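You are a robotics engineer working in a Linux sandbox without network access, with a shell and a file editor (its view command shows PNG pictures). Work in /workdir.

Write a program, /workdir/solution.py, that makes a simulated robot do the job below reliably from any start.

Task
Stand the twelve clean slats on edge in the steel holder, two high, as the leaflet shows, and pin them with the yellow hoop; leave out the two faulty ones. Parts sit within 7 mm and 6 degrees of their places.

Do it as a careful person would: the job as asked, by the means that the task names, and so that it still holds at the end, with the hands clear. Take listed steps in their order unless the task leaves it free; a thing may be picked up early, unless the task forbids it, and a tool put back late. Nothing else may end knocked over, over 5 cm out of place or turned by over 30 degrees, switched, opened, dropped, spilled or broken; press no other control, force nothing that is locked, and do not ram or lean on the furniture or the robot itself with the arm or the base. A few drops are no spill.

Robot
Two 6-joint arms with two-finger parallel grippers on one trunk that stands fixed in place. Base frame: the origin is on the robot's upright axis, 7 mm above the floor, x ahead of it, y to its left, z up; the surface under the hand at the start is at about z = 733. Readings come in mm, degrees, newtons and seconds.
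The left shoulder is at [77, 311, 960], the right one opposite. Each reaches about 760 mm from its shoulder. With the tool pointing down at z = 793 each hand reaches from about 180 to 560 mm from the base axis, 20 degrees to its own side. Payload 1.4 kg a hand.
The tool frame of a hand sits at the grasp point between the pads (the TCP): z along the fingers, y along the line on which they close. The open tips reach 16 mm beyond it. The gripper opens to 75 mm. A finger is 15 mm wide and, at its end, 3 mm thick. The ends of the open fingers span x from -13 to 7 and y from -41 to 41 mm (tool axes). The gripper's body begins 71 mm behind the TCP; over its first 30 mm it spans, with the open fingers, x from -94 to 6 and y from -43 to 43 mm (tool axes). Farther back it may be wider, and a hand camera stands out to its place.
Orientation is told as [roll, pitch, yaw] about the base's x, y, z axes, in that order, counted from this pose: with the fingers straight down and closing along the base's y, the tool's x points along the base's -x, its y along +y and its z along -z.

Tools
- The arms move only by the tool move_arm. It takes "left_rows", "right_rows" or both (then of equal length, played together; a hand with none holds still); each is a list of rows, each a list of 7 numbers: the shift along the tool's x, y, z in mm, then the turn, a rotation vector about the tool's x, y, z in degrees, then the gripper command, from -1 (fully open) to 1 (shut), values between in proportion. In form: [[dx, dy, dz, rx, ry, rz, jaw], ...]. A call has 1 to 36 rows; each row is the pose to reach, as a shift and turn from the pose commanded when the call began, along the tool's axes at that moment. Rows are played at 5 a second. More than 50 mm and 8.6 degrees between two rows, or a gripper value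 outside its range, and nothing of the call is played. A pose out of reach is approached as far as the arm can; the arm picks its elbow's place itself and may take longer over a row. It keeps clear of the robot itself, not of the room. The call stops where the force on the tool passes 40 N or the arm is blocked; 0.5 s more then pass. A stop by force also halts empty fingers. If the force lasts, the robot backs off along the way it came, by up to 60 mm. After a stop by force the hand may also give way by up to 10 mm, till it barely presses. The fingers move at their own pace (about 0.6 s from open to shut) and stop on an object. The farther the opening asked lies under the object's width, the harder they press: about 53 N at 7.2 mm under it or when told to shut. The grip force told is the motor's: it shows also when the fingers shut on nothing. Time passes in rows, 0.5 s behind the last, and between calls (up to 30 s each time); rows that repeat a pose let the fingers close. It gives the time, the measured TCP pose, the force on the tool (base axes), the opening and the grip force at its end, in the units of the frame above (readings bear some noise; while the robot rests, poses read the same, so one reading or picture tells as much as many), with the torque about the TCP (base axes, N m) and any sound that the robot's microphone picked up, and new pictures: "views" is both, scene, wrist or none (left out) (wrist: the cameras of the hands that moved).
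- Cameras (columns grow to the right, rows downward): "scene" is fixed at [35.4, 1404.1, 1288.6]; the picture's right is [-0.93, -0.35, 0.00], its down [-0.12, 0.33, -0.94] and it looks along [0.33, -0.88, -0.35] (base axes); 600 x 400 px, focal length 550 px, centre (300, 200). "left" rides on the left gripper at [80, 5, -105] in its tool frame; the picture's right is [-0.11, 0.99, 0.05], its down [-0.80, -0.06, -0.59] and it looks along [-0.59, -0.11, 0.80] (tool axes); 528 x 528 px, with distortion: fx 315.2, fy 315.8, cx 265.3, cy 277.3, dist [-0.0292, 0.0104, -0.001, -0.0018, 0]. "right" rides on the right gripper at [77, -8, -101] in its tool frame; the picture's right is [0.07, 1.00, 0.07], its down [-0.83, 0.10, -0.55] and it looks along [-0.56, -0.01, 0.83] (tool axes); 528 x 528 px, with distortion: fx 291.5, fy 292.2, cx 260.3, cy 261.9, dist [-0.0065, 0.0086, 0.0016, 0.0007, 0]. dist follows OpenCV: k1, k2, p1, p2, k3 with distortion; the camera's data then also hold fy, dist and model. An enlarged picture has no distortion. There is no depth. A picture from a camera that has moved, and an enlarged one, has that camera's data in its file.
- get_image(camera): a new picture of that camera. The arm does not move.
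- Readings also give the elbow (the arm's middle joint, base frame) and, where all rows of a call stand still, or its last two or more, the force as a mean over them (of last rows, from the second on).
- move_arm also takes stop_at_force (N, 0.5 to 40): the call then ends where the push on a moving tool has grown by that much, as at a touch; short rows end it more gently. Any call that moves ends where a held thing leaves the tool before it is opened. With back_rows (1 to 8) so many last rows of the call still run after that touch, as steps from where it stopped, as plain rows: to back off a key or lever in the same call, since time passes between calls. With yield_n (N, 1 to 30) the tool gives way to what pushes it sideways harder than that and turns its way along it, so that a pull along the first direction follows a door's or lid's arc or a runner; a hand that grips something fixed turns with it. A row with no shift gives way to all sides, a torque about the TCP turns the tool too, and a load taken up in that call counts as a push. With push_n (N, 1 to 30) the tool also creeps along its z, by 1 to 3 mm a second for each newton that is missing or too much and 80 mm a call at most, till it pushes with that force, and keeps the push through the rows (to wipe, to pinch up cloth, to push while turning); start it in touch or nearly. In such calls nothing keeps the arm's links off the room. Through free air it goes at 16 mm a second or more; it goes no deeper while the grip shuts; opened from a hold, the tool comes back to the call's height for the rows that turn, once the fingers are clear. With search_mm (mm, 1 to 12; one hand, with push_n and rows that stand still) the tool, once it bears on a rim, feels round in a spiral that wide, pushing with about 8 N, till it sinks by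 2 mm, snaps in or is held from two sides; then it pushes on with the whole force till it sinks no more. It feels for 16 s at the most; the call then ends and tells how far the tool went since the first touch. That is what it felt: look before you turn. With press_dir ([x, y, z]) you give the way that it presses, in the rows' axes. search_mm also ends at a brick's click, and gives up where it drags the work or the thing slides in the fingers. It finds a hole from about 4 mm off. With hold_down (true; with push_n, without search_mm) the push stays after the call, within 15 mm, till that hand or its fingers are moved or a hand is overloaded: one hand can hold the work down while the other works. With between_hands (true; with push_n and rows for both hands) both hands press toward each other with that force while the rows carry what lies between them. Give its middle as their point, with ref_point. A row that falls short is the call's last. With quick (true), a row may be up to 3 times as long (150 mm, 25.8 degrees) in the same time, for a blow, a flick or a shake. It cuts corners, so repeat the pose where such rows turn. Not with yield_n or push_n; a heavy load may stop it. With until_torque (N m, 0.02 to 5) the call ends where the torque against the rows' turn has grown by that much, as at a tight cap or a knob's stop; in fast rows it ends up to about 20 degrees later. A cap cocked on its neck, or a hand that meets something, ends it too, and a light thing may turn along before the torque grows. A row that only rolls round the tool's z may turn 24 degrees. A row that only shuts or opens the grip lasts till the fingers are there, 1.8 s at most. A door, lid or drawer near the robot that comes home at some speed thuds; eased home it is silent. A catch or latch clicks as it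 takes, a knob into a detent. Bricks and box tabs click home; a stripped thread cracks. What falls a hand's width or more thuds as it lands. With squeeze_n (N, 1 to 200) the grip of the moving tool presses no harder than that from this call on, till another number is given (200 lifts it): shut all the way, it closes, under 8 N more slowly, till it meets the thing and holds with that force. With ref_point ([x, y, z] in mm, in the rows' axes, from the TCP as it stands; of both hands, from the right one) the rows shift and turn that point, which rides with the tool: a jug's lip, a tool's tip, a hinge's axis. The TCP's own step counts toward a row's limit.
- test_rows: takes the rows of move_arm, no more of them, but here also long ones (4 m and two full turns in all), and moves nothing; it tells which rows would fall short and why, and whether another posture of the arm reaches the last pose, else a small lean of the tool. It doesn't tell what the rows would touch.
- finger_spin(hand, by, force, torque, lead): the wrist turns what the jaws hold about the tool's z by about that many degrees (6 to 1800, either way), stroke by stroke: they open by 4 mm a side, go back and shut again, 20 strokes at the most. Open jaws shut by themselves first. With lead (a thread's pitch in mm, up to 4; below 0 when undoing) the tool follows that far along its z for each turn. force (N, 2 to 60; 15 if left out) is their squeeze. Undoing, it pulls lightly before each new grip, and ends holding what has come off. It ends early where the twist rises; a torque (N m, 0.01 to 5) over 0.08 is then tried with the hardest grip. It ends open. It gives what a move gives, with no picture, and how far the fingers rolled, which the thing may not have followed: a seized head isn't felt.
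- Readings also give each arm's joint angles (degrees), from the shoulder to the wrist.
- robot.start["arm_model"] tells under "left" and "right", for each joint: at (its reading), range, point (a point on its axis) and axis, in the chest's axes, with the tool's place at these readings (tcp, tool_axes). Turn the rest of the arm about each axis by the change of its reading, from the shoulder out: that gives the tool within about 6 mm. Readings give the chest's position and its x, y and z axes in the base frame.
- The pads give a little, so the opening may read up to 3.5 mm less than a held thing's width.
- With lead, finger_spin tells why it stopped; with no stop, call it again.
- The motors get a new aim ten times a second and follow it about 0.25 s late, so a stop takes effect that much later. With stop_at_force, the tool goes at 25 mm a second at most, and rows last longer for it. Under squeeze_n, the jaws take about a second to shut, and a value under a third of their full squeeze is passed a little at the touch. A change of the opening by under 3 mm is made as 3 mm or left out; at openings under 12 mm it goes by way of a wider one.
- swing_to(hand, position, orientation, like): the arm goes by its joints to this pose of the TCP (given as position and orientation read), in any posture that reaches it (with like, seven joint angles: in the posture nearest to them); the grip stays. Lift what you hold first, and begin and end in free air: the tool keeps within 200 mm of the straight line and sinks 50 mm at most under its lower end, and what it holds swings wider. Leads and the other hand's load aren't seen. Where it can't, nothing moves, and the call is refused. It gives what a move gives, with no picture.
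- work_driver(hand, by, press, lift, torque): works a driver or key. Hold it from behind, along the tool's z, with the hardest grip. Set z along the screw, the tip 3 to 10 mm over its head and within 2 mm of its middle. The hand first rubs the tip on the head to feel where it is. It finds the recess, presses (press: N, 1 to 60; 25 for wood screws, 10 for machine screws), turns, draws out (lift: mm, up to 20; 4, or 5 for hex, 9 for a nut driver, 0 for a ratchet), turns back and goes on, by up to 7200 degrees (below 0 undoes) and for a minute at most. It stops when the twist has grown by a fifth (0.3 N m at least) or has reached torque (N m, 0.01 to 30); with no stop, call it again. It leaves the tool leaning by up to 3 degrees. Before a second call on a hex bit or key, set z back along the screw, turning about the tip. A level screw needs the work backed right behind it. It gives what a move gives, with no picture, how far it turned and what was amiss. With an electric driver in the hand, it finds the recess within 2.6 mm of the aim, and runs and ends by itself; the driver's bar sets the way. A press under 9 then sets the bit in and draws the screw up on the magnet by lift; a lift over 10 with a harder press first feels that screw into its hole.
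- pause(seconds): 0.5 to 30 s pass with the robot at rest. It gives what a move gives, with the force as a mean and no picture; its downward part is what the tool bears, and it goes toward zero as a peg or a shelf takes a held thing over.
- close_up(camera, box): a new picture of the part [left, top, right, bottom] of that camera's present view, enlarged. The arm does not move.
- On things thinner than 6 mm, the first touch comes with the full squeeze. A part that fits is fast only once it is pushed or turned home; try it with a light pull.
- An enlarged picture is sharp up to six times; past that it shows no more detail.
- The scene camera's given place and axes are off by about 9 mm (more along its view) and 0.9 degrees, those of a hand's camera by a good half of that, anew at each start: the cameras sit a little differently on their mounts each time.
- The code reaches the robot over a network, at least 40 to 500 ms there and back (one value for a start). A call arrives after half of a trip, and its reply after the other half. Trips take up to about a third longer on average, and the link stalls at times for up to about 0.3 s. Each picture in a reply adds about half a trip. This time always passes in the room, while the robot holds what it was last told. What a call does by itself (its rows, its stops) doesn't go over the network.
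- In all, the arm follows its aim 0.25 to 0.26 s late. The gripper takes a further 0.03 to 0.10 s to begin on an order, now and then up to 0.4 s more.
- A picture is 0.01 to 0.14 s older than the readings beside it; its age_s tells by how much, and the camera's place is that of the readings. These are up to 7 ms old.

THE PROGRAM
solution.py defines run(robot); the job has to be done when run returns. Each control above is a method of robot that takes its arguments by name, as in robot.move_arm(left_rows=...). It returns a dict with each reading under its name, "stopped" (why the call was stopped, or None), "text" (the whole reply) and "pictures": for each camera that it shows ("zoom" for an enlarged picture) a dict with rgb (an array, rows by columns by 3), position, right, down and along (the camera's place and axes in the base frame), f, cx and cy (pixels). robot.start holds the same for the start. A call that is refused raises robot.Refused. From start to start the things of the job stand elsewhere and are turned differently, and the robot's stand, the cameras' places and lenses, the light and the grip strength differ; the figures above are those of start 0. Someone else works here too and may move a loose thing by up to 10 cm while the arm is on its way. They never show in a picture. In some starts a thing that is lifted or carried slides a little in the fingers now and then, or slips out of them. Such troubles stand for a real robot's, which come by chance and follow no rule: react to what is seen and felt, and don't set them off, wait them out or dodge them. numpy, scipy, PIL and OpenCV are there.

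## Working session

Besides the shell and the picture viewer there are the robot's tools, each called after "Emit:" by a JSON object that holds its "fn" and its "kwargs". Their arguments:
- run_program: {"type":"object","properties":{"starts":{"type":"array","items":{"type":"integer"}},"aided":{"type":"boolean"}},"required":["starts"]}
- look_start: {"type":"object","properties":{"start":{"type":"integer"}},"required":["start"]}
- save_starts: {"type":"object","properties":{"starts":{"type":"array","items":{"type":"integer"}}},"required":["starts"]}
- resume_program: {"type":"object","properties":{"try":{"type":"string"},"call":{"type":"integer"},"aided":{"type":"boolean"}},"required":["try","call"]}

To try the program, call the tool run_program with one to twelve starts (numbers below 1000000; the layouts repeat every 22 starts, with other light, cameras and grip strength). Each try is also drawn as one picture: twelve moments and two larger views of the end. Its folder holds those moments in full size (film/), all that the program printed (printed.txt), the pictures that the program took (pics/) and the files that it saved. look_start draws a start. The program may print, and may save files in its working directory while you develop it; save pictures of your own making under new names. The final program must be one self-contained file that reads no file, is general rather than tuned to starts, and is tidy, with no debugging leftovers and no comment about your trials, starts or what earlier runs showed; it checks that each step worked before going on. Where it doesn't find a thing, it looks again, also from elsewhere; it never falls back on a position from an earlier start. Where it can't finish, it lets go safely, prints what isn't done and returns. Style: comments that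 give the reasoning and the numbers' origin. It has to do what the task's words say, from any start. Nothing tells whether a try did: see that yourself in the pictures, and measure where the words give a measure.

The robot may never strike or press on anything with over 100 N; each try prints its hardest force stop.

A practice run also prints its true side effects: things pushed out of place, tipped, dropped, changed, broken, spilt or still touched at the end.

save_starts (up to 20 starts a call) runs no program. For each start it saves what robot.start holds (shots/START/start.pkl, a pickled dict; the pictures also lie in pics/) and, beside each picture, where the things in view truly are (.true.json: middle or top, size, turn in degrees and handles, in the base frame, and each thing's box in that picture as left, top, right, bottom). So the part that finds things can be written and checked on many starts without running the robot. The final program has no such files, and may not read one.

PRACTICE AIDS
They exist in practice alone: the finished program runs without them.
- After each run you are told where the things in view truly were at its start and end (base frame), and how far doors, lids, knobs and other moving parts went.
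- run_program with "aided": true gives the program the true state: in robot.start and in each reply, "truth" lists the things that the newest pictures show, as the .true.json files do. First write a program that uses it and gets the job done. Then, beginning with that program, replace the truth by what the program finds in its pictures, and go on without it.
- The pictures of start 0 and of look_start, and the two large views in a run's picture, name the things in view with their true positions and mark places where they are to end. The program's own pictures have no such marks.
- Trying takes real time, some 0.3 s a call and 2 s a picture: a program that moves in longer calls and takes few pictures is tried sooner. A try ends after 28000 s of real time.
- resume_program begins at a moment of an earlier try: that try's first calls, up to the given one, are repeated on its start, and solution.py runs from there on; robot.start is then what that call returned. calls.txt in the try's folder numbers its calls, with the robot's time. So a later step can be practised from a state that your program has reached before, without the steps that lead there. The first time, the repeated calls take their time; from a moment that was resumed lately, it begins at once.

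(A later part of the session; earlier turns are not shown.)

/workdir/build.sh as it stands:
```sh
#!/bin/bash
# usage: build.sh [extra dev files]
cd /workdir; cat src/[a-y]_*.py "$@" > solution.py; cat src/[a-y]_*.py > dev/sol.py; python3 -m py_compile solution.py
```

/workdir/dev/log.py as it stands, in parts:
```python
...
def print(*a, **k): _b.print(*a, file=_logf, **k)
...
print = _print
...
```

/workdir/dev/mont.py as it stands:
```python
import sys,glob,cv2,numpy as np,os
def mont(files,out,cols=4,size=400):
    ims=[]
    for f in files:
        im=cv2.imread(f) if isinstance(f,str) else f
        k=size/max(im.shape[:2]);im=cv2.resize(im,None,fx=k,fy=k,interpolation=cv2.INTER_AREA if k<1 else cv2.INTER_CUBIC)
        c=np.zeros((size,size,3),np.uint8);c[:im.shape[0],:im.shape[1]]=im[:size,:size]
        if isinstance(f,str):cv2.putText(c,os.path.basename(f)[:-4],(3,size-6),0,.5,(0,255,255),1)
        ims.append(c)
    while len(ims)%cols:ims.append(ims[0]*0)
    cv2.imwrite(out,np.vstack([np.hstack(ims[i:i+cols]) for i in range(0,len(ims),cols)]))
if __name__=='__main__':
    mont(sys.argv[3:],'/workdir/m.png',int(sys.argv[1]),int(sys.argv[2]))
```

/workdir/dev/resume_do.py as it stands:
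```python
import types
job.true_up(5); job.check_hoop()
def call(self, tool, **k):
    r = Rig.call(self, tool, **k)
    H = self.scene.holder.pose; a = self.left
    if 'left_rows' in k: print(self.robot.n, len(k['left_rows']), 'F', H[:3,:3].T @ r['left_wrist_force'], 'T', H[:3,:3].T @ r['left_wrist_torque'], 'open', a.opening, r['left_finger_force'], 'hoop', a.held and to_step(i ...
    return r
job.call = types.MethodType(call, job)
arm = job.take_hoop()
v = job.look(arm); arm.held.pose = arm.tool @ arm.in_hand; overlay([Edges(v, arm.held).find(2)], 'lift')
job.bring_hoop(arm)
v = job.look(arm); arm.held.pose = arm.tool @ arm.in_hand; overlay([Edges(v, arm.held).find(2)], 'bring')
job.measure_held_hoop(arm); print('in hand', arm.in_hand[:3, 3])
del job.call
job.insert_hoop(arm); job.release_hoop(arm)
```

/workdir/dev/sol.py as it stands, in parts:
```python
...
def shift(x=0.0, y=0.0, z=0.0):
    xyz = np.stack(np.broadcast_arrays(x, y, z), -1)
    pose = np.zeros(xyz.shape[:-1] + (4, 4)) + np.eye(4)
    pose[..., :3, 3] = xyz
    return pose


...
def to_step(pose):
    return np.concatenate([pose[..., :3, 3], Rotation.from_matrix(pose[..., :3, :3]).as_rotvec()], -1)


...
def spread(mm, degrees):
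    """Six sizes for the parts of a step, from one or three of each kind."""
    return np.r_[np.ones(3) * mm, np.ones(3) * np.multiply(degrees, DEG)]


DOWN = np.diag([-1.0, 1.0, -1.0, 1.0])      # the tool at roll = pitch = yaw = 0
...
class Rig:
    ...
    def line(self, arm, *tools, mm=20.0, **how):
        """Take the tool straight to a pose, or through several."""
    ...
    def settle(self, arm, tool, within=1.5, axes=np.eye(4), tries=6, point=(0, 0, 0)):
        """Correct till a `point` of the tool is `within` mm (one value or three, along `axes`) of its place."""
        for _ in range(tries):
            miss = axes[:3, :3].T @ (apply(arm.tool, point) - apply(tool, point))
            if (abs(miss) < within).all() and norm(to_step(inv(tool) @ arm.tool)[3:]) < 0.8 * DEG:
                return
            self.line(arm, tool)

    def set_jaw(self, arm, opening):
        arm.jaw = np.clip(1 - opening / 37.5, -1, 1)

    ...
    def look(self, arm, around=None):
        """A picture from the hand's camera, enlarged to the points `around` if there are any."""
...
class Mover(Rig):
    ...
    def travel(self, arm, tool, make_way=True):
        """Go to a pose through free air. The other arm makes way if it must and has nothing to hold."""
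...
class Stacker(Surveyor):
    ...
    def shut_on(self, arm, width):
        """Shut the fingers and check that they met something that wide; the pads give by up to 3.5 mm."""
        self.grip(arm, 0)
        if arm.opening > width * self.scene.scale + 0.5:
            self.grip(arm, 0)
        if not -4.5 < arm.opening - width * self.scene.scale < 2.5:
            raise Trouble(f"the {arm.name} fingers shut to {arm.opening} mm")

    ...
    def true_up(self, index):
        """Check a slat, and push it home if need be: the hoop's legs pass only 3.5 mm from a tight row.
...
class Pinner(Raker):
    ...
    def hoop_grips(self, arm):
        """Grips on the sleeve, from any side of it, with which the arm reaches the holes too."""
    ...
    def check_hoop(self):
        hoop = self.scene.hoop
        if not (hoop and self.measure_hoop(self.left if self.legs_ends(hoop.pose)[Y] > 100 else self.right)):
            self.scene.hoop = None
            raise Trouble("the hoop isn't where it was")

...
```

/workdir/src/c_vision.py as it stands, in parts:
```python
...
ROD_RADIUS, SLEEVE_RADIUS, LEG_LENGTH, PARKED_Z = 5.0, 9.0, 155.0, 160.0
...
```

```bash
cd /workdir && cat dev/t_resume.py && cat dev/hook.py && head -c 2500 dev/log.py && cat runs/032*/printed.txt | cut -c1-260 | head -20
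```

```text
# ---- dev: go on from a saved state that matches robot.start ----
import glob as _glob
def _find_state(robot):
    R = robot.robot if isinstance(robot, Logged) else robot
    for f in open('/workdir/dev/resume.txt').read().split():
        d = _load(f)[0]
        if abs(d['reply']['time'] - R.start['time']) < 40 and norm(np.subtract(d['reply']['left_position'], R.start['left_position'])) + norm(np.subtract(d['reply']['right_position'], R.start['right_position'])) < 6:
            job = load_state(Job, R, f)[0]
            job.reply = R.start
            for arm in job.arms: arm.read(R.start)
            print('resumed', f)
            return job
    raise SystemExit('no state')
def run(robot):
    job = _find_state(robot)
    exec(open('/workdir/dev/resume_do.py').read(), globals(), {'job': job})
    for _ in range(3):
        with suppress(*job.mishaps):
            job.clear_hands()
            break
    print("Not done: " + "; ".join(job.undone()) if job.undone() else "Done")

# ---- dev hooks ----
import pickle as _pk, time as _time, os as _os, traceback as _tb
np.set_printoptions(precision=1, suppress=True, linewidth=200)
class Logged:
    def __init__(s, robot, keep=False):
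        s.robot = robot; s.start = robot.start; s.Refused = robot.Refused; s.log = [('start', {}, robot.start)]; s.keep = keep; s.n = 0; s.truth = None; s.t = 0
    def __getattr__(s, name):
        if name.startswith('__'): raise AttributeError(name)
        def f(**k):
            s.n += 1
            try: r = getattr(s.robot, name)(**k)
            except s.robot.Refused as e:
                print('REFUSED', s.n, name, str(e)[:200]); raise
            if s.keep: s.log.append((name, k, r))
            if r.get('pictures') and r.get('truth') is not None: s.truth = r['truth']
            s.t = r.get('time', s.t)
            if r.get('stopped'): print('STOP', s.n, r['stopped'])
            if name not in ('get_image', 'close_up'):
              for l in r['text'].split('\n'):
                if l.strip() and not l.startswith(('left_', 'right_', 'time', 'chest')) and 'allow a turn' not in l and 'of its own' not in l and 'stops so far' not in l: print('   >', s.n, l[:200])
            return r
        return f
    def save(s): _pk.dump(s.log, open('log.pkl', 'wb'))
def save_state(m, extra=None):
    """state for resume_program at call number R.n"""
    R = m.robot; d = {k: v for k, v in vars(m).items() if k not in ('robot', 'mishaps')}
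    _dump((d, R.start, R.n, extra), open(f'state_{R.n}.pkl', 'wb')); print(f'[state {R.n} t={R.t}]')
class _P(_pk.Pickler):
    def persistent_id(s, o):
        return o.__name__ if isinstance(o, type) and globals().get(o.__name__) is o and o.__module__ == Arm.__module__ else None
class _U(_pk.Unpickler):
    def persistent_load(s, n): return globals()[n]
def _dump(o, f): _P(f).dump(o); f.close()
def _load(p): return _U(open(p, 'rb')).load()
def load_state(cls, robot, path):
    d, start, n, extra = _load(path)
    R = Logged(robot) if robot else type('R', (), {})()
    R.start = start; R.n = n
    m = cls.__new__(cls); vars(m).update(d); m.robot = R; m.mishaps = (Trouble, robot.Refused) if robot else (Trouble,)
    return m, extra
def overlay(found, name=None):
    ims = {}
    for e in found:
        im = ims.setdefault(id(e.view), np.ascontiguousarray(e.view.rgb[..., ::-1] * (0.75 + .25 * e.view.clear[..., None])).astype(np.uint8))
        if not len(e.local): continue
        for p, f, a in zip(e.view.project(apply(e.thing.pose, e.local))[0], e.found, e.agree()):
            cv2.circle(im, tuple(int(v) for v in np.clip(p * 16, -1e5, 1e5)), 28, (0, 255, 0) if a else (0, 255, 255) if f else (0, 0, 255), -1, cv2.LINE_AA, 4)
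    ims = list(ims.values())
    if name:
        for i, im in enumerate(ims): cv2.imwrite(f'{name}_{i}.jpg', im)
    return ims
# ---- dev logging ----
import builtins as _b
_logf = open('log.txt', 'w', buffering=1)
def print(*a, **k): _b.print(*a, file=_logf, **k)
def _say(*a): print(*a); _b.print(*a)
def _wrap(cls, name, before=None, after=None):
    f = getattr(cls, name)
    def g(self, *a, **k):
        b = before(self, *a, **k) if before else None
        r = f(self, *a, **k)
        if after: after(self, r, b, *a, **k)
        return r
    setattr(cls, name, g)
def _p(m, *a): print(f'{m.robot.n:4d} {m.robot.t:5.0f}', *a)
_fit = fit; _last = []
def fit(*a, **k):
    r = _fit(*a, **k); _last[:] = r; return r
def _ov(m, tag): overlay(_last, f'ov{m.robot.n:04d}{tag}')
def _mh(m, r, b, arm, views, *a, **k):
    f = [Edges(v, arm.held, m.scene.obstacles(arm.held) + hand_boxes(arm)).find(2) for v in views]
    _p(m, '  held', arm.name, r, to_step(arm.in_hand @ inv(b)) / spread(1, 1), [(int(e.agree().sum()), len(e.found)) for e in f], 'open', arm.opening)
    overlay(f, f'ov{m.robot.n:04d}h')
def _small(views):
    vs = [copy(v) for v in views]
    for v in vs: v.rgb = v.rgb.astype(np.uint8)
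    return vs
_wrap(Surveyor, 'measure_held', lambda m, arm, views, *a, **k: (_dump((m.scene, arm, _small(views)), open(f'held_{m.robot.n}.pkl', 'wb')), arm.in_hand)[1], _mh)
_wrap(Stacker, 'pick', lambda m, arm, slat, way: _p(m, 'pick', arm.name, slat.middle, 'along', np.round(getattr(way, 'along', 999)), 'spare', way.spare.round(1)))
_wrap(Stacker, 'place', lambda m, arm, way: _p(m, ' place', len(m.scene.stack), arm.name, 'along', way.along.round(), 'out', way.out.round(1), 'spare', way.spare.round(1)))
_wrap(Surveyor, 'sight', None, lambda m, r, b, arm, slat: _p(m, '  sight', slat.pose[:3, :3].T @ r[:3, 3], round(agreement(_last), 2), 'bend', round((arm.q[2] - STRAIGHT) / DEG)))
_wrap(Stacker, 'push', lambda m, *a: _p(m, '  push', *a))
_wrap(Stacker, 'inspect', None, lambda m, r, b, i: (_p(m, '  seen', i, r if r is None else r / spread(1, 1), round(agreement(_last), 2), len(_last[0].found)), _ov(m, 'i')))
_wrap(Raker, 'rake', lambda m, arm, slat, st: _p(m, 'rake', arm.name, slat.middle, '->', st.pose[:3, 3], st.steps))
_wrap(Raker, 'lay_down', lambda m, arm, tool, pose: _p(m, ' lay', pose[:3, 3]))
_wrap(Scene, 'update_slats', lambda s, v: list(s.loose), lambda s, r, b, v: print('           update gone', [x.middle[:2] for x in b if x not in s.loose], 'new', [(x.middle[:2], round(x.flaw, 2)) for x in s.loose if x not in b], 'missing', s.missing()))
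_wrap(Surveyor, 'survey', None, lambda m, r, bNot done: a faulty slat isn't back in its place 
real 51 cpu 5
```

```bash
cd /workdir && cat runs/032*/log.txt | cut -c1-230 | head -16; cat > dev/resume_do.py <<'EOF'
import types
job.true_up(5); job.check_hoop()
hoop = job.scene.hoop; arm = job.left
way = job.hoop_grips(arm)[0]
print('grip', to_step(inv(way.pose) @ way.tool @ inv(DOWN)) / spread(1, 1))
job.set_jaw(arm, 40)
job.travel(arm, way.tool @ shift(z=-50))
job.settle(arm, way.tool, (3, 1.5, 2), way.tool, 4)
def show(tag):
    v = job.look(arm); cv2.imwrite(f'step_{tag}.jpg', np.ascontiguousarray(v.rgb[..., ::-1]).astype(np.uint8))
    r = job.reply
    print(tag, 'F', way.pose[:3,:3].T @ r['left_wrist_force'], 'T', (way.pose[:3,:3].T @ r['left_wrist_torque']) * 10, 'open', arm.opening, r['left_finger_force'], 'tool', to_step(inv(way.pose) @ arm.tool @ inv(way.tool) @ way.pose) / spread(1, 1))
globals().update(locals())
show('00a')
job.shut_on(arm, 2 * SLEEVE_RADIUS)
arm.held, arm.in_hand = hoop, inv(arm.tool) @ way.pose
show('00b')
for z in (8, 16, 24, 32, 40, 48, 58, 70):
    job.line(arm, shift(z=z) @ way.tool, mm=8, touching=True)
    show(f'{z:02d}')
raise SystemExit
EOF
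./build.sh dev/hook.py dev/t_resume.py dev/log.py
```

```text
resumed /workdir/runs/031_start1122/state_444.pkl
 446   825   seen 5 [-2.8  0.3 -0.2 -0.   0.   0.8] 0.96 27
 450   830   hoop left True [ 0.6 -0.3  0.7 -0.  -0.  -0.1] [(84, 88), (88, 88)] ends [ -3.3 190.1 -23.5] tilt [-0.  -0.   0.7]
451 26 F [ 0.9 -0.7  1.7] T [0.1 0.1 0. ] open 39.6 0.1 hoop None lag [ 0.2  0.6  0.7 -0.7 -0.3 -0.6] q [-11.6  10.9  23.1  23.9 -22.  -14.7]
452 4 F [-6.9  0.7  0.4] T [-0.   0.  -0.1] open 39.6 0.1 hoop None lag [-0.3  0.8 -0.9 -0.4  0.6 -0.3] q [-14.5  19.5  22.3  15.4 -20.7 -17.4]
453 3 F [-3.6  0.3 -0.4] T [-0.  0. -0.] open 16.5 53.3 hoop None lag [-0.2  0.5 -0.6 -0.3  0.6 -0.3] q [-14.5  19.8  22.   15.4 -20.6 -17.4]
454 10 F [-1.5  0.7 -4.1] T [ 0.  -0.1  0. ] open 16.5 52.5 hoop [ 1.2  1.3 67.6  0.9  0.2  0.4] lag [-0.1 -1.5 -1.3 -0.8 -0.9 -0.3] q [-14.7  14.9  11.7  30.9 -19.5 -17.3]
456 11 F [ 7.7 -4.7  1.4] T [ 0.1  0.1 -0. ] open 16.5 52.7 hoop [ -40.5 -215.6   87.4   -0.1    0.7   -1.4] lag [-0.1 -2.2 -0.  -2.5  0.2 -0.8] q [-45.5  25.4 -21.4  50.4  -2.4 -41.9]
457 8 F [ 0.8 -0.5 -0.7] T [0.1 0.1 0.1] open 16.5 53.2 hoop [  -0.1 -205.7  -12.1   -1.    -1.1   -0.8] lag [ 0.3  0.  -0.  -2.3 -1.  -0.1] q [-41.1  30.3  -5.   27.2  -4.5 -38.7]
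 463   859   hoop right True [ -2.2  -9.8 -19.3   1.7  -0.6  -0.1] [(103, 104), (111, 114)] ends [  3.6 -19.7   9.6] tilt [ 1.6 -1.5  0.2]
in hand [11.7 -0.6 10.9]
 469   865   hoop right True [ 0.7  1.  -0.4  0.3  0.1 -0.6] [(98, 102), (70, 114)] ends [-2.   0.1 10.8] tilt [ 0.3  0.6 -0.6]
 481   879   lower 0 0 True [ -0.6  -2.6 -23.7]
 485   885   hoop right True [-0.4 -0.5  0.7  0.9 -0.2  1.1] [(84, 95), (75, 92)] ends [ -0.6  -0.8 -23. ] tilt [0.5 0.  0.6]
Not done: a faulty slat isn't back in its place
  @ 
```

Emit:
{"fn": "resume_program", "kwargs": {"try": "031_start1122", "call": 444}}

```text
start 1122: the program ran to its end; ended at 849 s after 27 calls; force stops 0; side effects: row stained was pushed out of place; row hoop is still touched; picture: runs/033_start1122/film.png
truly, at the start (base frame, mm): clean slat middle [461.0, 176.0, 742.0], turned -7.0 degrees; clean slat middle [492.0, 266.0, 742.0], turned 3.0 degrees; clean slat middle [518.0, 409.0, 742.0], turned -7.0 degrees; clean slat middle [572.0, 521.0, 742.0], turned 2.0 degrees; clean slat middle [533.0, 618.0, 742.0], turned 1.0 degrees; clean slat middle [414.0, -125.0, 742.0], turned -5.0 degrees; clean slat middle [357.0, -212.0, 742.0], turned 7.0 degrees; clean slat middle [356.0, -304.0, 742.0], turned -3.0 degrees; clean slat middle [390.0, -490.0, 742.0], turned -24.0 degrees; clean slat middle [319.0, -574.0, 742.0], turned -15.0 degrees; clean slat middle [697.0, 283.0, 742.0], turned -93.0 degrees; clean slat middle [631.0, -150.0, 742.0], turned 79.0 degrees; yellow keeper hoop middle [444.0, 128.0, 816.0], turned -99.0 degrees; knot-ridden slat middle [382.0, -380.0, 742.0], turned -9.0 degrees; blue-grey slat middle [474.0, 351.0, 742.0], turned -8.0 degrees
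truly, at the end (base frame, mm): clean slat middle [420.0, -43.0, 784.0], turned -9.0 degrees; clean slat middle [426.0, -7.0, 827.0], turned -9.0 degrees; clean slat middle [423.0, -25.0, 827.0], turned -9.0 degrees; clean slat middle [433.0, 47.0, 784.0], turned -9.0 degrees; clean slat middle [431.0, 29.0, 827.0], turned -9.0 degrees; clean slat middle [428.0, 11.0, 827.0], turned -9.0 degrees; clean slat middle [420.0, -43.0, 827.0], turned 171.0 degrees; clean slat middle [434.0, 47.0, 827.0], turned 171.0 degrees; yellow keeper hoop middle [443.0, 128.0, 882.0], turned -99.0 degrees; knot-ridden slat middle [382.0, -380.0, 742.0], turned -9.0 degrees; blue-grey slat middle [389.0, 231.0, 742.0], turned -8.0 degrees; slat row leaflet middle [806.0, -74.0, 874.0], turned -102.0 degrees
```

```bash
cd /workdir && cat runs/033*/log.txt | cut -c1-230 | head -20; python3 dev/mont.py 5 380 runs/033*/step_*.jpg
```

```text
resumed /workdir/runs/031_start1122/state_444.pkl
 446   825   seen 5 [-2.5  0.3 -0.2 -0.   0.   0.7] 1.0 26
 450   830   hoop left True [ 0.4 -0.5  0.6 -0.1  0.  -0.1] [(84, 88), (88, 88)] ends [ -3.7 189.8 -23.6] tilt [-0.1  0.   0.6]
grip [  3.   -2.2  -4.7 -24.4 -29.5   6.5]
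00a F [-3.9  0.6 -0. ] T [-0.6  0.3 -0.6] open 39.6 0.1 tool [-0.4  0.5 -0.7 -0.1  0.2  0. ]
00b F [-2.6  0.7  0.2] T [-0.9 -0.2 -0.6] open 16.5 53.1 tool [ 0.3  0.5 -0.3 -0.2  0.1  0.2]
08 F [ 0.  -0.2 -6.9] T [-0.4 -0.6  0.2] open 16.5 53.4 tool [ 0.6  0.4  2.3 -0.2  0.3  0.1]
16 F [-5.4  0.  -5.1] T [-1.7 -0.1  0.4] open 16.5 52.7 tool [ 0.5 -0.1 13.9 -0.   0.3  0. ]
24 F [-1.   1.  -4.8] T [-1.  -0.3 -0. ] open 16.5 52.8 tool [ 0.7  0.1 20.6  0.   0.3  0.1]
32 F [ 4.2 -0.3 -3.2] T [-0.2 -0.2  0.7] open 16.5 52.9 tool [ 0.9  0.  30.   0.1 -0.1  0.1]
40 F [-0.3 -0.5 -5.2] T [-0.1 -0.8  0.4] open 16.5 52.7 tool [-1.3  0.3 35.1  0.1  0.3  0.1]
48 F [-3.6  0.5 -6.2] T [-0.1 -0.9 -0. ] open 16.5 53.1 tool [-1.2 -0.3 44.3  0.1  0.2  0.1]
58 F [-4.3 -1.4 -5.5] T [-0.  -0.4  0.8] open 16.5 52.9 tool [-0.4  0.1 54.6  0.2  0.2 -0. ]
70 F [-1.7  0.2 -6.2] T [ 0.  -0.9  0.4] open 16.5 52.8 tool [-0.7 -0.3 65.9  0.2  0.3 -0.1]
```

View /workdir/m.png

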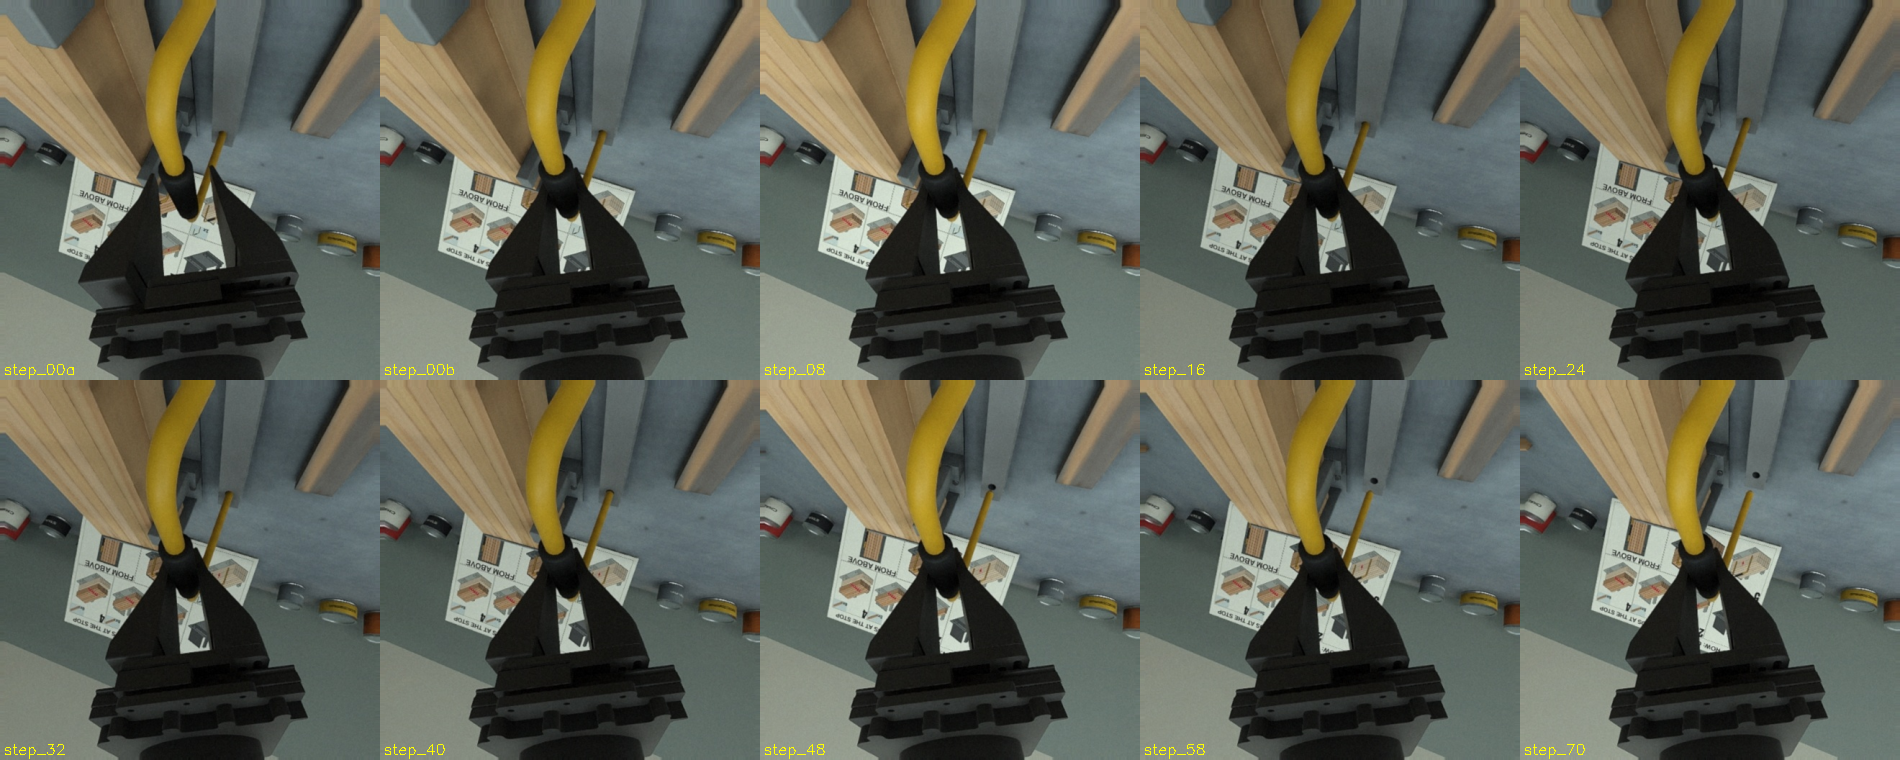

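```bash
cd /workdir && python3 dev/mont.py 3 600 runs/033*/step_70.jpg runs/032*/lift_0.jpg runs/032*/bring_0.jpg
```

```text
(no output)
```

View /workdir/m.png

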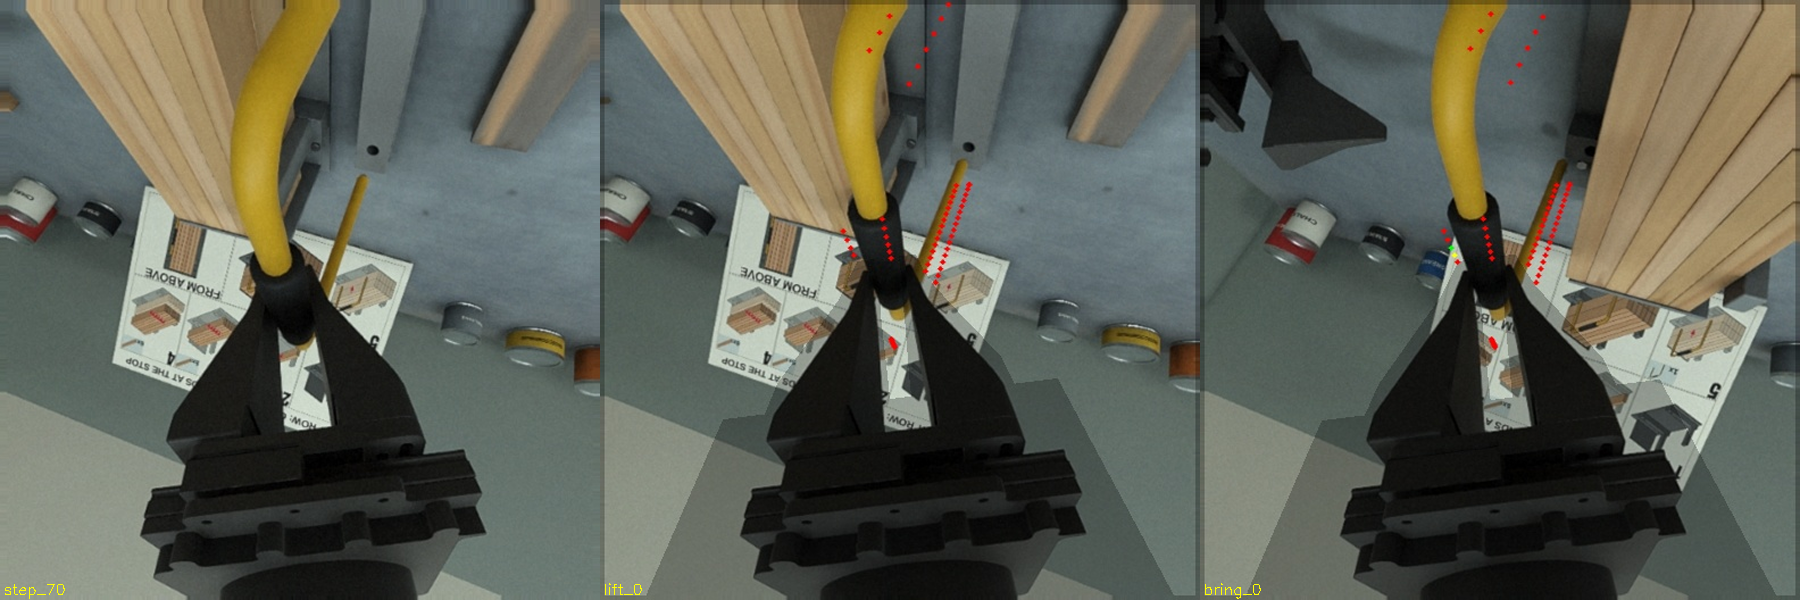

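```bash
cd /workdir && sed -n 1,60p src/c_vision.py && cat dev/off.py && cat dev/k8.py && ls runs/031_start1122/*.pkl | tr '\n' ' '
```

```text
# ---------------------------------------------------------------------------
# Shapes, measured in pictures from several sides. The job's things are told at their nominal
# size; all share one scale, which the survey finds.
# ---------------------------------------------------------------------------

LENGTH, WIDTH, THICK = 300.0, 45.0, 19.0    # a slat, along its own x, y, z

# The holder's frame: on the bench midway between its two holes, x to the stop, y to the posts.
LEG_X, HOLE_RADIUS, BEARER_Z, POST_Y, STOP_X = 85.0, 6.5, 30.0, 122.7, 153.0
HOLDER_BOXES = [((-118, -22, 0), (158, 149, 7)),                                        # plate
                ((-99, -22, 0), (-71, 149, 30)), ((71, -22, 0), (99, 149, 30)),         # bearers
                ((-97, 123, 0), (-73, 141, 135)), ((73, 123, 0), (97, 141, 135)),       # posts
                ((153, 12, 0), (159, 141, 122))]                                        # stop

# The hoop's frame: in the middle of its black sleeve, x along the bar, z up.
ROD_RADIUS, SLEEVE_RADIUS, LEG_LENGTH, PARKED_Z = 5.0, 9.0, 155.0, 160.0
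HOOP_BOXES = [((-90, -9, -9), (90, 9, 9)), ((-90, -5, -155), (-80, 5, 0)), ((80, -5, -155), (90, 5, 0))]
BLOCK_BOX = ((-114, -15, -160), (114, 15, -116))        # what the hoop is parked in

# A finger in the tool's frame: at each z, its least x and its thickness. Its other edge is at x = 7.
TIP_Z = 16.0
FINGER = np.array([(16, -6, 3), (3, -11, 5.5), (-10, -22, 8.5), (-30, -41, 16), (-48, -66, 23), (-58, -94, 24),
                   (-70, -94, 24)])

# Mixes of red, green and blue that fall off from a thing to what lies beside it.
WOOD = np.array([1.0, 0.0, -0.85])          # wood against the bench, steel or the wall
LIT_WOOD = np.array([1.0, 0.0, -0.3])       # a slat's top against its shaded side
YELLOW = np.array([-0.7, 1.7, -1.0])        # the hoop against wood or anything grey
DARK = np.array([-0.5, -0.5, -0.5])         # a hole against the steel round it


def is_yellow(rgb):
    return (rgb @ YELLOW > 12 + 0.2 * rgb[..., 1]) & (rgb[..., 0] > 0.9 * rgb[..., 1])


def corners(low, high):
    return np.stack(grid(*zip(low, high)), -1)


def placed(pose, boxes, scale=1.0):
    """Boxes given by two corners in the frame `pose`, as (pose of the middle, half sizes)."""
    return [(pose @ shift(*np.add(high, low) * scale / 2), np.subtract(high, low) * scale / 2) for low, high in boxes]


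def hidden(eye, points, boxes):
    """Whether a box lies between the eye and each point."""
    result = np.zeros(points.shape[:-1], bool)
    for pose, half in boxes:
        start = apply(inv(pose), eye)
        ray = apply(inv(pose), points) - start + 1e-9
        a, b = (-half - start) / ray, (half - start) / ray
        enter, leave = np.minimum(a, b).max(-1), np.maximum(a, b).min(-1)
        result |= (enter < leave) & (leave > 0) & (enter < 1)
    return result


class Thing:
    """Something rigid. Its outline(eye) gives points on the edges to be seen from `eye`, in its
    own frame, each with the edge's direction, the way outward and the colour mix that falls there."""
    shape = []
import sys,json,glob,re,pickle,time;sys.path.insert(0,'/workdir/dev')
exec(open('/workdir/dev/sol.py').read()+open('/workdir/dev/hook.py').read())
from mont import mont
def state(run,n=None):
    d=f'/workdir/runs/{run}';ns=sorted(int(re.findall(r'state_(\d+)',f)[0]) for f in glob.glob(d+'/state_*'))
    return load_state(Job,None,f'{d}/state_{max(x for x in ns if n is None or x<=n)}.pkl')[0]
def pics(run): return sorted(glob.glob(f'/workdir/runs/{run}/pics/*.png'),key=lambda f:int(re.findall(r'pics/(\d+)',f)[0]))
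def fview(m,f,opening=75,arm=None):
    j=json.load(open(f[:-4]+'.json'));j['rgb']=cv2.imread(f)[...,::-1]
    arm=arm or (m.left if 'left' in f else m.right);arm.opening=opening
    if 'zoom' not in f: arm.told_tool=camera_pose(j)@inv(arm.told_mount);arm.motors=unchain(arm.told_base,arm.told_tool)[0];arm.lag=arm.lag*0
    return View(arm,j)
def truth(f): return json.load(open(f[:-4]+'.true.json'))['things']
def frame(sc,s):
    "scene -> truth"
    from lay import layout
    H,k,T=layout(s);A=np.array([x.middle for x in sc.loose]);B=np.array([min(T,key=lambda t:norm(t['centre']-a))['centre'] for a in A])
    a,b=A-A.mean(0),B-B.mean(0);th=np.arctan2((a[:,0]*b[:,1]-a[:,1]*b[:,0]).sum(),(a*b).sum())
    return shift(*B.mean(0))@turn(Z,th)@shift(*-A.mean(0))
load=_load
from off import *
def search(thing, views, poses, screens, doubt=0.0):
    score = sum(contrast(Edges(view, thing, screens), poses, 3) for view in views)
    thing.pose = poses[np.argmax(score - doubt)]
def old(sc,arm,pose,views):
    hoop=Hoop(pose,sc.scale);screens=sc.obstacles(sc.hoop)+hand_boxes(arm)
    x, y, z, roll, pitch = grid(np.arange(-12, 13, 4), (-4, 0, 4), (-4, 0, 4), *[np.arange(-12, 13, 1.5) * DEG] * 2)
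    search(hoop,views,hoop.pose @ shift(x, y, z) @ turn(Y, pitch) @ turn(X, roll),screens)
    return hoop,fit(hoop, views, spread(4, 3), (5, 3, 2), screens)
def new(sc,arm,pose,views):
    hoop=Hoop(pose,sc.scale);screens=sc.obstacles(sc.hoop)+hand_boxes(arm)
    x, y, roll, pitch = grid(*[np.arange(-16, 17, 4)] * 2, *[np.arange(-13.5, 14, 1.5) * DEG] * 2)
    search(hoop,views,hoop.pose @ shift(x, y) @ turn(Y, pitch) @ turn(X, roll),screens)
    fit(hoop, views, spread(4, 3), (5, 3), screens)
    search(hoop,views,hoop.pose @ shift(z=np.arange(-24, 25)),screens)
    return hoop,fit(hoop, views, spread(4, 3), (3, 2), screens)
def bar(f):
    a=np.concatenate([e.agree()[abs(e.outward[:,2])>0.3] for e in f]);return f'{a.sum()}/{len(a)}'
if __name__=='__main__':
  for d in sorted(glob.glob('/workdir/runs/0[23][178]_*'))[int(sys.argv[1])::2]:
    first=True
    for f in sorted(glob.glob(d+'/hoop_*.pkl')):
        sc,arm,b,views=load(f)
        for v in views: v.rgb=v.rgb.astype(np.float32)
        h0,f0=old(sc,arm,b,views);h1,f1=new(sc,arm,b,views)
        e=to_step(inv(h0.pose)@h1.pose)/spread(1,1)
        if (arm.held and first) or abs(e).max()>1 or agreement(f1)<0.75:
            print(f[14:],'DIFF' if abs(e).max()>1 else '',e if abs(e).max()>1 else '',round(agreement(f0),2),round(agreement(f1),2),bar(f0),bar(f1),*(('in',apply(inv(arm.tool),h1.middle),'dir',h1.pose[:3,:3].T@arm.tool[:3,2],arm.opening) if arm.held else ()))
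        if arm.held: first=False
runs/031_start1122/fallen_1.pkl runs/031_start1122/held_117.pkl runs/031_start1122/held_125.pkl runs/031_start1122/held_153.pkl runs/031_start1122/held_160.pkl runs/031_start1122/held_181.pkl runs/031_start1122/held_189.pkl runs/031_start1122/held_209.pkl runs/031_start1122/held_217.pkl runs/031_start1122/held_235.pkl runs/031_start1122/held_243.pkl runs/031_start1122/held_262.pkl runs/031_start1122/held_271.pkl runs/031_start1122/held_291.pkl runs/031_start1122/held_300.pkl runs/031_start1122/held_322.pkl runs/031_start1122/held_331.pkl runs/031_start1122/held_351.pkl runs/031_start1122/held_359.pkl runs/031_start1122/held_377.pkl runs/031_start1122/held_385.pkl runs/031_start1122/held_422.pkl runs/031_start1122/held_430.pkl runs/031_start1122/held_88.pkl runs/031_start1122/held_95.pkl runs/031_start1122/hoop_450.pkl runs/031_start1122/hoop_467.pkl runs/031_start1122/hoop_476.pkl runs/031_start1122/hoop_501.pkl runs/031_start1122/hoop_508.pkl runs/031_start1122/hoop_514.pkl runs/031_start1122/hoop_538.pkl runs/031_start1122/hoop_548.pkl runs/031_start1122/hoop_645.pkl runs/031_start1122/hoop_657.pkl runs/031_start1122/hoop_670.pkl runs/031_start1122/hoop_677.pkl runs/031_start1122/state_108.pkl runs/031_start1122/state_144.pkl runs/031_start1122/state_171.pkl runs/031_start1122/state_197.pkl runs/031_start1122/state_225.pkl runs/031_start1122/state_252.pkl runs/031_start1122/state_282.pkl runs/031_start1122/state_313.pkl runs/031_start1122/state_341.pkl runs/031_start1122/state_367.pkl runs/031_start1122/state_393.pkl runs/031_start1122/state_444.pkl runs/031_start1122/state_641.pkl runs/031_start1122/state_79.pkl 
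```

```bash
cd /workdir && cat src/g_slats.py
```

```text
# ---------------------------------------------------------------------------
# A slat's way: one hand picks it up across its width and holds it out; the other takes it
# by its upper edge and stands it in the holder. No wrist could roll it alone this near the bench.
# ---------------------------------------------------------------------------

ON_EDGE = turn(X, 90 * DEG)                 # a slat's own frame in an upright one
SLAT_POINTS = np.stack(grid((-165, -150, -50, 50, 150, 165), (-24, 24), (-10, 10)), -1)     # to have in view


def grip_pose(along, pitch, tips):
    """The tool astride a bar that runs along x: pointing ahead by `pitch`, its lowest corner at z = `tips`."""
    return shift(along, 0, tips + TIP_Z * np.cos(pitch) + 5 * abs(np.sin(pitch))) @ turn(Y, -pitch) @ DOWN


def seated(in_hand, axis):
    """A pose in the hand once the pads have centred it and squared its `axis` to themselves."""
    normal = in_hand[:3, axis] * np.sign(in_hand[Y, axis])
    pose = to_pose(np.r_[0, 0, 0, np.cross(normal, [0, 1, 0])]) @ in_hand
    return shift(y=-pose[Y, 3]) @ pose


def lower_balls(arm, q, opening):
    """The balls of the forearm and the empty hand."""
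    return arm_balls(arm, q, opening, load=False)[..., len(LINK_BALLS[1]):, :]


class Stacker(Surveyor):

    def pick_options(self, arm, slat, pose):
        """Grips across a slat that lies flat. Beside the hoop or the stack the hand leans away from them."""
        k = self.scene.scale
        flip, along, pitch, lean = grid((0, np.pi), np.arange(-130, 131, 10) * k, np.arange(-20, 41, 5) * DEG,
                                        np.array([0, -10, 10]) * DEG)
        grip = grip_pose(along, pitch, (3 if slat.lying else 6) - THICK / 2 * k)
        pose = pose @ turn(Z, flip)
        tool = pose @ shift(z=(WIDTH / 2 * k + 4) * abs(lean)) @ turn(X, lean) @ grip
        cost = (along / 65) ** 2 + (pitch / (45 * DEG)) ** 2 + (lean != 0)
        return self.with_room(arm, slat, WIDTH, Options(pose=pose, along=along, grip=grip, tool=tool, cost=cost))

    def edge_options(self, arm, slat, places):
        """Grips on a slat that has come to stand on edge; it can go to one of the `places` as it is."""
        flip, place = grid((0, np.pi), np.arange(len(places)))
        pose, places = slat.pose @ turn(Y, flip), places[place.astype(int)]
        return self.with_room(arm, slat, THICK, Options(pose=pose, place=place.astype(int), cost=places.cost,
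                                                        tool=pose @ inv(ON_EDGE) @ places.grip))

    def with_room(self, arm, slat, width, options):
        """The grips that the arm reaches and that have room to `spare` beside the fingers, best first."""
        options, opening = options.in_reach(arm, options.tool, options.tool @ shift(z=-50)), width * self.scene.scale
        balls = lower_balls(arm, options.q, opening)
        above = lower_balls(arm, arm.solve(options.tool @ shift(z=-45))[0], opening)
        options.spare = gap(np.concatenate([balls, (balls + above) / 2, above], 1), self.scene.obstacles(slat) + TRUNK)
        options.cost += 10 * lack(options.spare, 14)
        clear = (gap(balls, self.scene.bench()) > 0) & (gap(balls[:, CAMERA], self.scene.bench()) > 3)
        return options[(options.spare > 4) & clear].best()

    def slot(self, index):
        """The upright frame of a place in the stack."""
        (layer, place), k = divmod(index, 6), self.scene.scale
        return self.scene.holder.pose @ shift((STOP_X - LENGTH / 2) * k - 1, (POST_Y - THICK * (place + 0.5)) * k,
                                              (BEARER_Z + WIDTH * (layer + 0.5)) * k)

    def offset(self, x, y, z):
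        """A shift along the holder's axes."""
        return shift(*self.scene.holder.pose[:3, :3] @ [x, y, z])

    def place_options(self, arm, index):
        """A finger must fit between the slat and the one before. Its outer face slopes by 11 degrees,
        so a slat that leans out by 12 can have its foot in place. Let go, it rights itself: it
        would tip over only beyond atan(19 / 45) = 23 degrees."""
        k = self.scene.scale
        along, pitch, lean, extra = grid(np.arange(-130, 41, 10) * k, np.arange(0, 51, 5) * DEG,
                                         np.array([12] if index == 11 else [12, 6, 0]) * DEG,
                                         (0, 7, 14) if index % 6 < 2 else (0,))
        out = extra + np.maximum(0, (index % 6 > 0) * 8.5 - WIDTH * k * np.sin(lean))
        foot = shift(0, -THICK / 2 * k, -WIDTH / 2 * k)
        stand = self.slot(index) @ shift(y=-out) @ foot @ turn(X, lean) @ inv(foot)
        grip = grip_pose(along, pitch, WIDTH / 2 * k - 15)
        options = Options(along=along, out=out, stand=stand, grip=grip,
                          cost=(along / 70) ** 2 + (pitch / (45 * DEG)) ** 2 + (out > 0) + out / 10)
        options = options.in_reach(arm, stand @ grip, self.offset(-20, -20, 55) @ stand @ grip)
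        balls = lower_balls(arm, options.q, THICK * k + 4)
        options.spare = np.minimum(gap(balls, self.scene.fixtures() + TRUNK),
                                   gap(balls[:, CAMERA], self.scene.obstacles()))
        options.cost += 6 * lack(options.spare, 10)
        return options[options.spare > 3].best()

    def pair_up(self, giver, picks, places):
        """The cheapest pick and place whose grips leave room for each other, or None."""
        taker, k = self.other(giver), self.scene.scale
        giving, taking = hand_balls(giver, WIDTH * k + 10), hand_balls(taker, THICK * k + 14)
        cost = picks.cost[:, None] + places.cost
        apart = np.argwhere(abs(picks.along[:, None] - places.along) > 42)
        for i, j in apart[np.argsort(cost[tuple(apart.T)])[:400]]:
            if gap_between(moved(turn(X, 90 * DEG * taker.side) @ picks.grip[i], giving),
                           moved(places.grip[j], taking)) > 14:
                return picks[i], places[j]
        return None

    def shut_on(self, arm, width):
        """Shut the fingers and check that they met something that wide; the pads give by up to 3.5 mm."""
        self.grip(arm, 0)
        if arm.opening > width * self.scene.scale + 0.5:
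            self.grip(arm, 0)
        if not -4.5 < arm.opening - width * self.scene.scale < 2.5:
            raise Trouble(f"the {arm.name} fingers shut to {arm.opening} mm")

    def pick(self, arm, slat, way):
        scene = self.scene
        axis, width = (Z, THICK) if slat.on_edge else (Y, WIDTH)
        # The spare room is shared out: half inside the fingers, half outside.
        self.set_jaw(arm, width * scene.scale + np.clip(way.spare, 6, 22))
        self.travel(arm, way.tool @ shift(z=-50))
        error = self.sight(arm, slat)
        tool = error @ way.tool
        self.settle(arm, tool @ shift(z=-24), (5, np.clip(way.spare / 5, 1, 3), 5), tool, 4)
        self.line(arm, tool, mm=12)
        if arm.tool[Z, 3] > tool[Z, 3] + 2.5:
            self.line(arm, tool, touching=True)
        if arm.tool[Z, 3] > tool[Z, 3] + 7:
            raise Trouble("a finger came down on something")
        self.shut_on(arm, width)
        scene.loose.remove(slat)
        slat.lying = False
        arm.held, arm.in_hand = slat, seated(inv(arm.tool) @ error @ way.pose, axis)
        self.line(arm, shift(z=12) @ tool @ shift(z=-25))

    def meeting(self, giver, grip):
        """Where the hands meet, as the slat's upright frame: low, and over bare bench in case it falls."""
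        taker, scene = self.other(giver), self.scene
        x, y, z, yaw, pitch, roll = grid(np.arange(330, 560, 45), np.arange(-280, 281, 40), np.arange(70, 280, 40),
                                         np.array([-25, 0, 25]) * DEG, np.array([-15, 0]) * DEG,
                                         np.array([30, 45, 60]) * DEG)
        pose = shift(x, y, scene.bench_z + z) @ turn(Z, yaw) @ turn(Y, pitch) @ turn(X, -roll * taker.side)
        giving = pose @ turn(X, 90 * DEG * taker.side) @ inv(giver.in_hand)
        below = apply(pose, [(-130, 0, 0), (0, 0, 0), (130, 0, 0)]) * [1, 1, 0] + [0, 0, scene.bench_z + 5]
        cost = (z / 100 + abs(yaw) + 2 * abs(pitch) + abs(roll - 45 * DEG)
                + 2 * lack(np.maximum(distance(below, scene.fixtures()), 0), 60).mean(1)
                + 0.5 * lack(np.maximum(distance(below, scene.obstacles()), 0), 60).mean(1))
        options = Options(pose=pose, cost=cost).in_reach(giver, giving, giving @ shift(z=-45))
        options.q_giver = options.q
        options = options.in_reach(taker, options.pose @ grip, options.pose @ grip @ shift(z=-55)).best()
        for first in range(0, len(options), 30):
            some = options[first:first + 30]
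            clear = ((self.clearance(giver, some.q_giver, 70, alone=True) > MARGIN + 6)
                     & (self.clearance(taker, some.q, 50, alone=True) > MARGIN + 6))
            if clear.any():
                return some.pose[clear][0]
        raise Trouble("the hands find no place to meet")

    def hand_over(self, giver, grip):
        taker, slat, k = self.other(giver), giver.held, self.scene.scale
        upright = turn(X, -90 * DEG * taker.side)
        pose = self.meeting(giver, grip)
        self.travel(giver, pose @ inv(giver.in_hand @ upright))
        self.set_jaw(taker, THICK * k + 22)
        self.travel(taker, pose @ grip @ shift(z=-55))
        expected = giver.tool @ giver.in_hand
        if not self.measure_held(giver, [self.look(taker)]):
            raise Trouble("the slat that is held out can't be made out")
        # Its ends hardly show from here, and the hands must keep their distance: ignore a lengthwise slide.
        giver.in_hand = giver.in_hand @ shift((inv(slat.pose) @ expected)[X, 3])
        tool = giver.tool @ giver.in_hand @ upright @ grip
        self.settle(taker, tool, (4, 2.5, 1.5), tool, 4)
        self.shut_on(taker, THICK)
        taker.held, taker.in_hand = slat, seated(inv(taker.tool) @ giver.tool @ giver.in_hand @ upright @ ON_EDGE, Z)
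        giver.held = None
        self.grip(giver, WIDTH * k + 18)
        self.line(giver, giver.tool @ shift(z=-45))

    def place(self, arm, way):
        scene, slat, other = self.scene, arm.held, self.other(arm)
        stand = way.stand @ ON_EDGE
        above = self.offset(-20, -20, 55) @ stand
        if (above - other.tool)[Y, 3] * other.side > 170:       # the other arm reaches across: don't shut it in
            self.park(other)
        self.travel(arm, above @ inv(arm.in_hand))
        self.view_from(other, apply(above, SLAT_POINTS * scene.scale), (-0.2, other.side, 1), 270, scene.fixtures(),
                       stand @ inv(arm.in_hand))
        if not self.measure_held(arm, [self.look(other)]):
            raise Trouble("the slat over the holder can't be made out")
        tool = stand @ inv(arm.in_hand)
        self.line(arm, self.offset(-6, -5, 9) @ tool)
        self.settle(arm, self.offset(-1, -2, 4) @ tool, (2.5, 2, 2), scene.holder.pose, 3)
        if not way.out:     # the slat's foot closes up the row; one slat slides at about its weight, 1.3 N
            self.line(arm, self.offset(1.5, 0.5, 3) @ tool, force=scene.holder.pose[:3, :3] @ [1, 1.5, 0])
        self.line(arm, self.offset(2, -0.3, -2) @ tool, mm=5, touching=True)
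        if arm.tool[Z, 3] > tool[Z, 3] + 1.5:
            self.line(arm, self.offset(1, -1, -3) @ tool, touching=True)
        self.grip(arm, THICK * scene.scale + 3.5)
        arm.held = None
        slat.pose = self.slot(len(scene.stack)) @ shift(y=-way.out) @ ON_EDGE
        scene.stack.append(slat)
        self.line(arm, shift(z=12) @ tool, self.offset(-3, 0, 26) @ tool, self.offset(-20, -20, 55) @ tool, mm=9)

    def push_options(self, arm, start, end):
        """Tool poses that put the shut fingers' tips at `start`, free to go on to `end` with nothing
        but the tips touching."""
        circle = np.arange(0, 360, 15) * DEG
        bearing, tilt, yaw = grid(circle, np.arange(15, 61, 7.5) * DEG, circle)
        tool = shift(*start) @ turn(Z, bearing) @ turn(Y, -tilt) @ turn(Z, yaw - bearing) @ DOWN @ shift(z=-TIP_Z)
        options = Options(tool=tool, cost=(tilt / (60 * DEG)) ** 2 + 2 * (tool[:, :3, X] @ unit(end - start)) ** 2)
        options = options.in_reach(arm, shift(*end - start) @ tool, tool, shift(z=25) @ tool @ shift(z=-25)).best(600)
        balls = lower_balls(arm, options.q, 0)
        back = norm(balls[..., :3] - end, axis=-1)
        room = distance(balls[..., :3], self.scene.obstacles() + self.scene.bench() + TRUNK) - balls[..., 3]
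        options.spare = np.where(back > 18, room / np.minimum(back, 70), 1).min(1)
        options.cost += 6 * lack(options.spare, 0.25)
        return options[options.spare > 0.05].best()

    def push(self, index, spot, axis, force):
        """Push a standing slat home along an axis of the holder, at a `spot` of its upright frame."""
        slat, slot = self.scene.stack[index], self.slot(index)
        way_in = slot[:3, axis]
        stroke = (slot[:3, 3] - slat.middle) @ way_in
        was, slat.pose = slat.pose, shift(*stroke * way_in) @ slat.pose
        end = apply(slat.pose @ inv(ON_EDGE), np.multiply(spot, self.scene.scale)) - 3 * way_in
        ways = {arm: self.push_options(arm, end - (stroke + 9) * way_in, end) for arm in self.arms}
        slat.pose = was
        arm = min(self.arms, key=lambda arm: ways[arm].cost.min(initial=np.inf))
        if not len(ways[arm]):
            raise Trouble("no hand gets at the slat to push it home")
        tool = ways[arm].tool[0]
        clear = shift(z=25) @ tool @ shift(z=-25)
        self.set_jaw(arm, 0)
        self.travel(arm, clear)
        self.settle(arm, tool, (4, 3, 1.5), slot, 4)
        self.line(arm, shift(*(stroke + 10) * way_in) @ tool, mm=5, force=force * way_in)
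        self.line(arm, shift(z=6) @ tool, clear, mm=12, touching=True)

    def inspect(self, index):
        """Look at a slat in the holder from the open side. Gives its step from its place, or None."""
        scene, slat = self.scene, self.scene.stack[index]
        # Edges along which it meets other slats don't show.
        seams = [(pose, half + [-3, 1.5, 1.5])
                 for other in scene.stack if other is not slat for pose, half in other.boxes()]
        x, y, yaw = grid(np.arange(-40, 9, 4), np.arange(-36, 9, 2), np.arange(-8, 8.1, 1) * DEG)
        poses = self.slot(index) @ shift(x, y) @ turn(Z, yaw) @ ON_EDGE
        # It can't be inside its neighbour, nor, in the upper row, out beyond the lower one.
        outmost = -40 if index < 6 else -THICK * (11.5 - index)
        poses = poses[(y + 100 * abs(yaw) < 7) & (y > outmost)]
        for direction in ((-0.2, -1, 1), (-0.7, -1, 0.7), (0.2, -0.6, 1)):
            self.view_from(self.right, apply(slat.pose, SLAT_POINTS * scene.scale), direction, 270, scene.fixtures())
            view, hand = self.look(self.right), hand_boxes(self.left)
            # The holes in the same picture make the measure free of the camera's own error.
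            fit(scene.holder, [view], spread((1, 1, 0.1), (0.01, 0.01, 0.5)), (3, 2),
                scene.obstacles(scene.holder) + hand)
            screens = scene.fixtures() + hand + seams
            seen = search(slat, [view], poses, screens, doubt=norm(poses[:, :3, 3] - slat.middle, axis=1) / 20)
            share = agreement(fit(seen, [view], spread((10, 0.5, 10), (0.3, 3, 0.3)), (5, 3, 2), screens), 20)
            off = to_step(inv(self.slot(index)) @ seen.pose @ inv(ON_EDGE))
            if share > 0.55 and outmost < off[Y] < 5:
                slat.pose = seen.pose
                return off
        return None

    def true_up(self, index):
        """Check a slat, and push it home if need be: the hoop's legs pass only 3.5 mm from a tight row.
        If harder pushes don't close the gap, it may stay, as long as it is within the task's 7 mm."""
        for attempt, slack in enumerate((1.6, 2.6, 3.6, 6.0)):
            off = self.inspect(index)
            if off is None:
                break
            if -off[X] > max(slack, 5):
                self.push(index, (-LENGTH / 2, 0, -5), X, 2 + attempt)
            elif -off[Y] + 100 * abs(off[5]) > slack:       # the gap over the bearer where it is wider
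                # Low down, or the slat would tip before it slides.
                self.push(index, (0, -THICK / 2, 8 - WIDTH / 2), Y, 2.5 + 2 * attempt)
            else:
                return
        raise Trouble(f"slat {index + 1} doesn't stand in its place")
```

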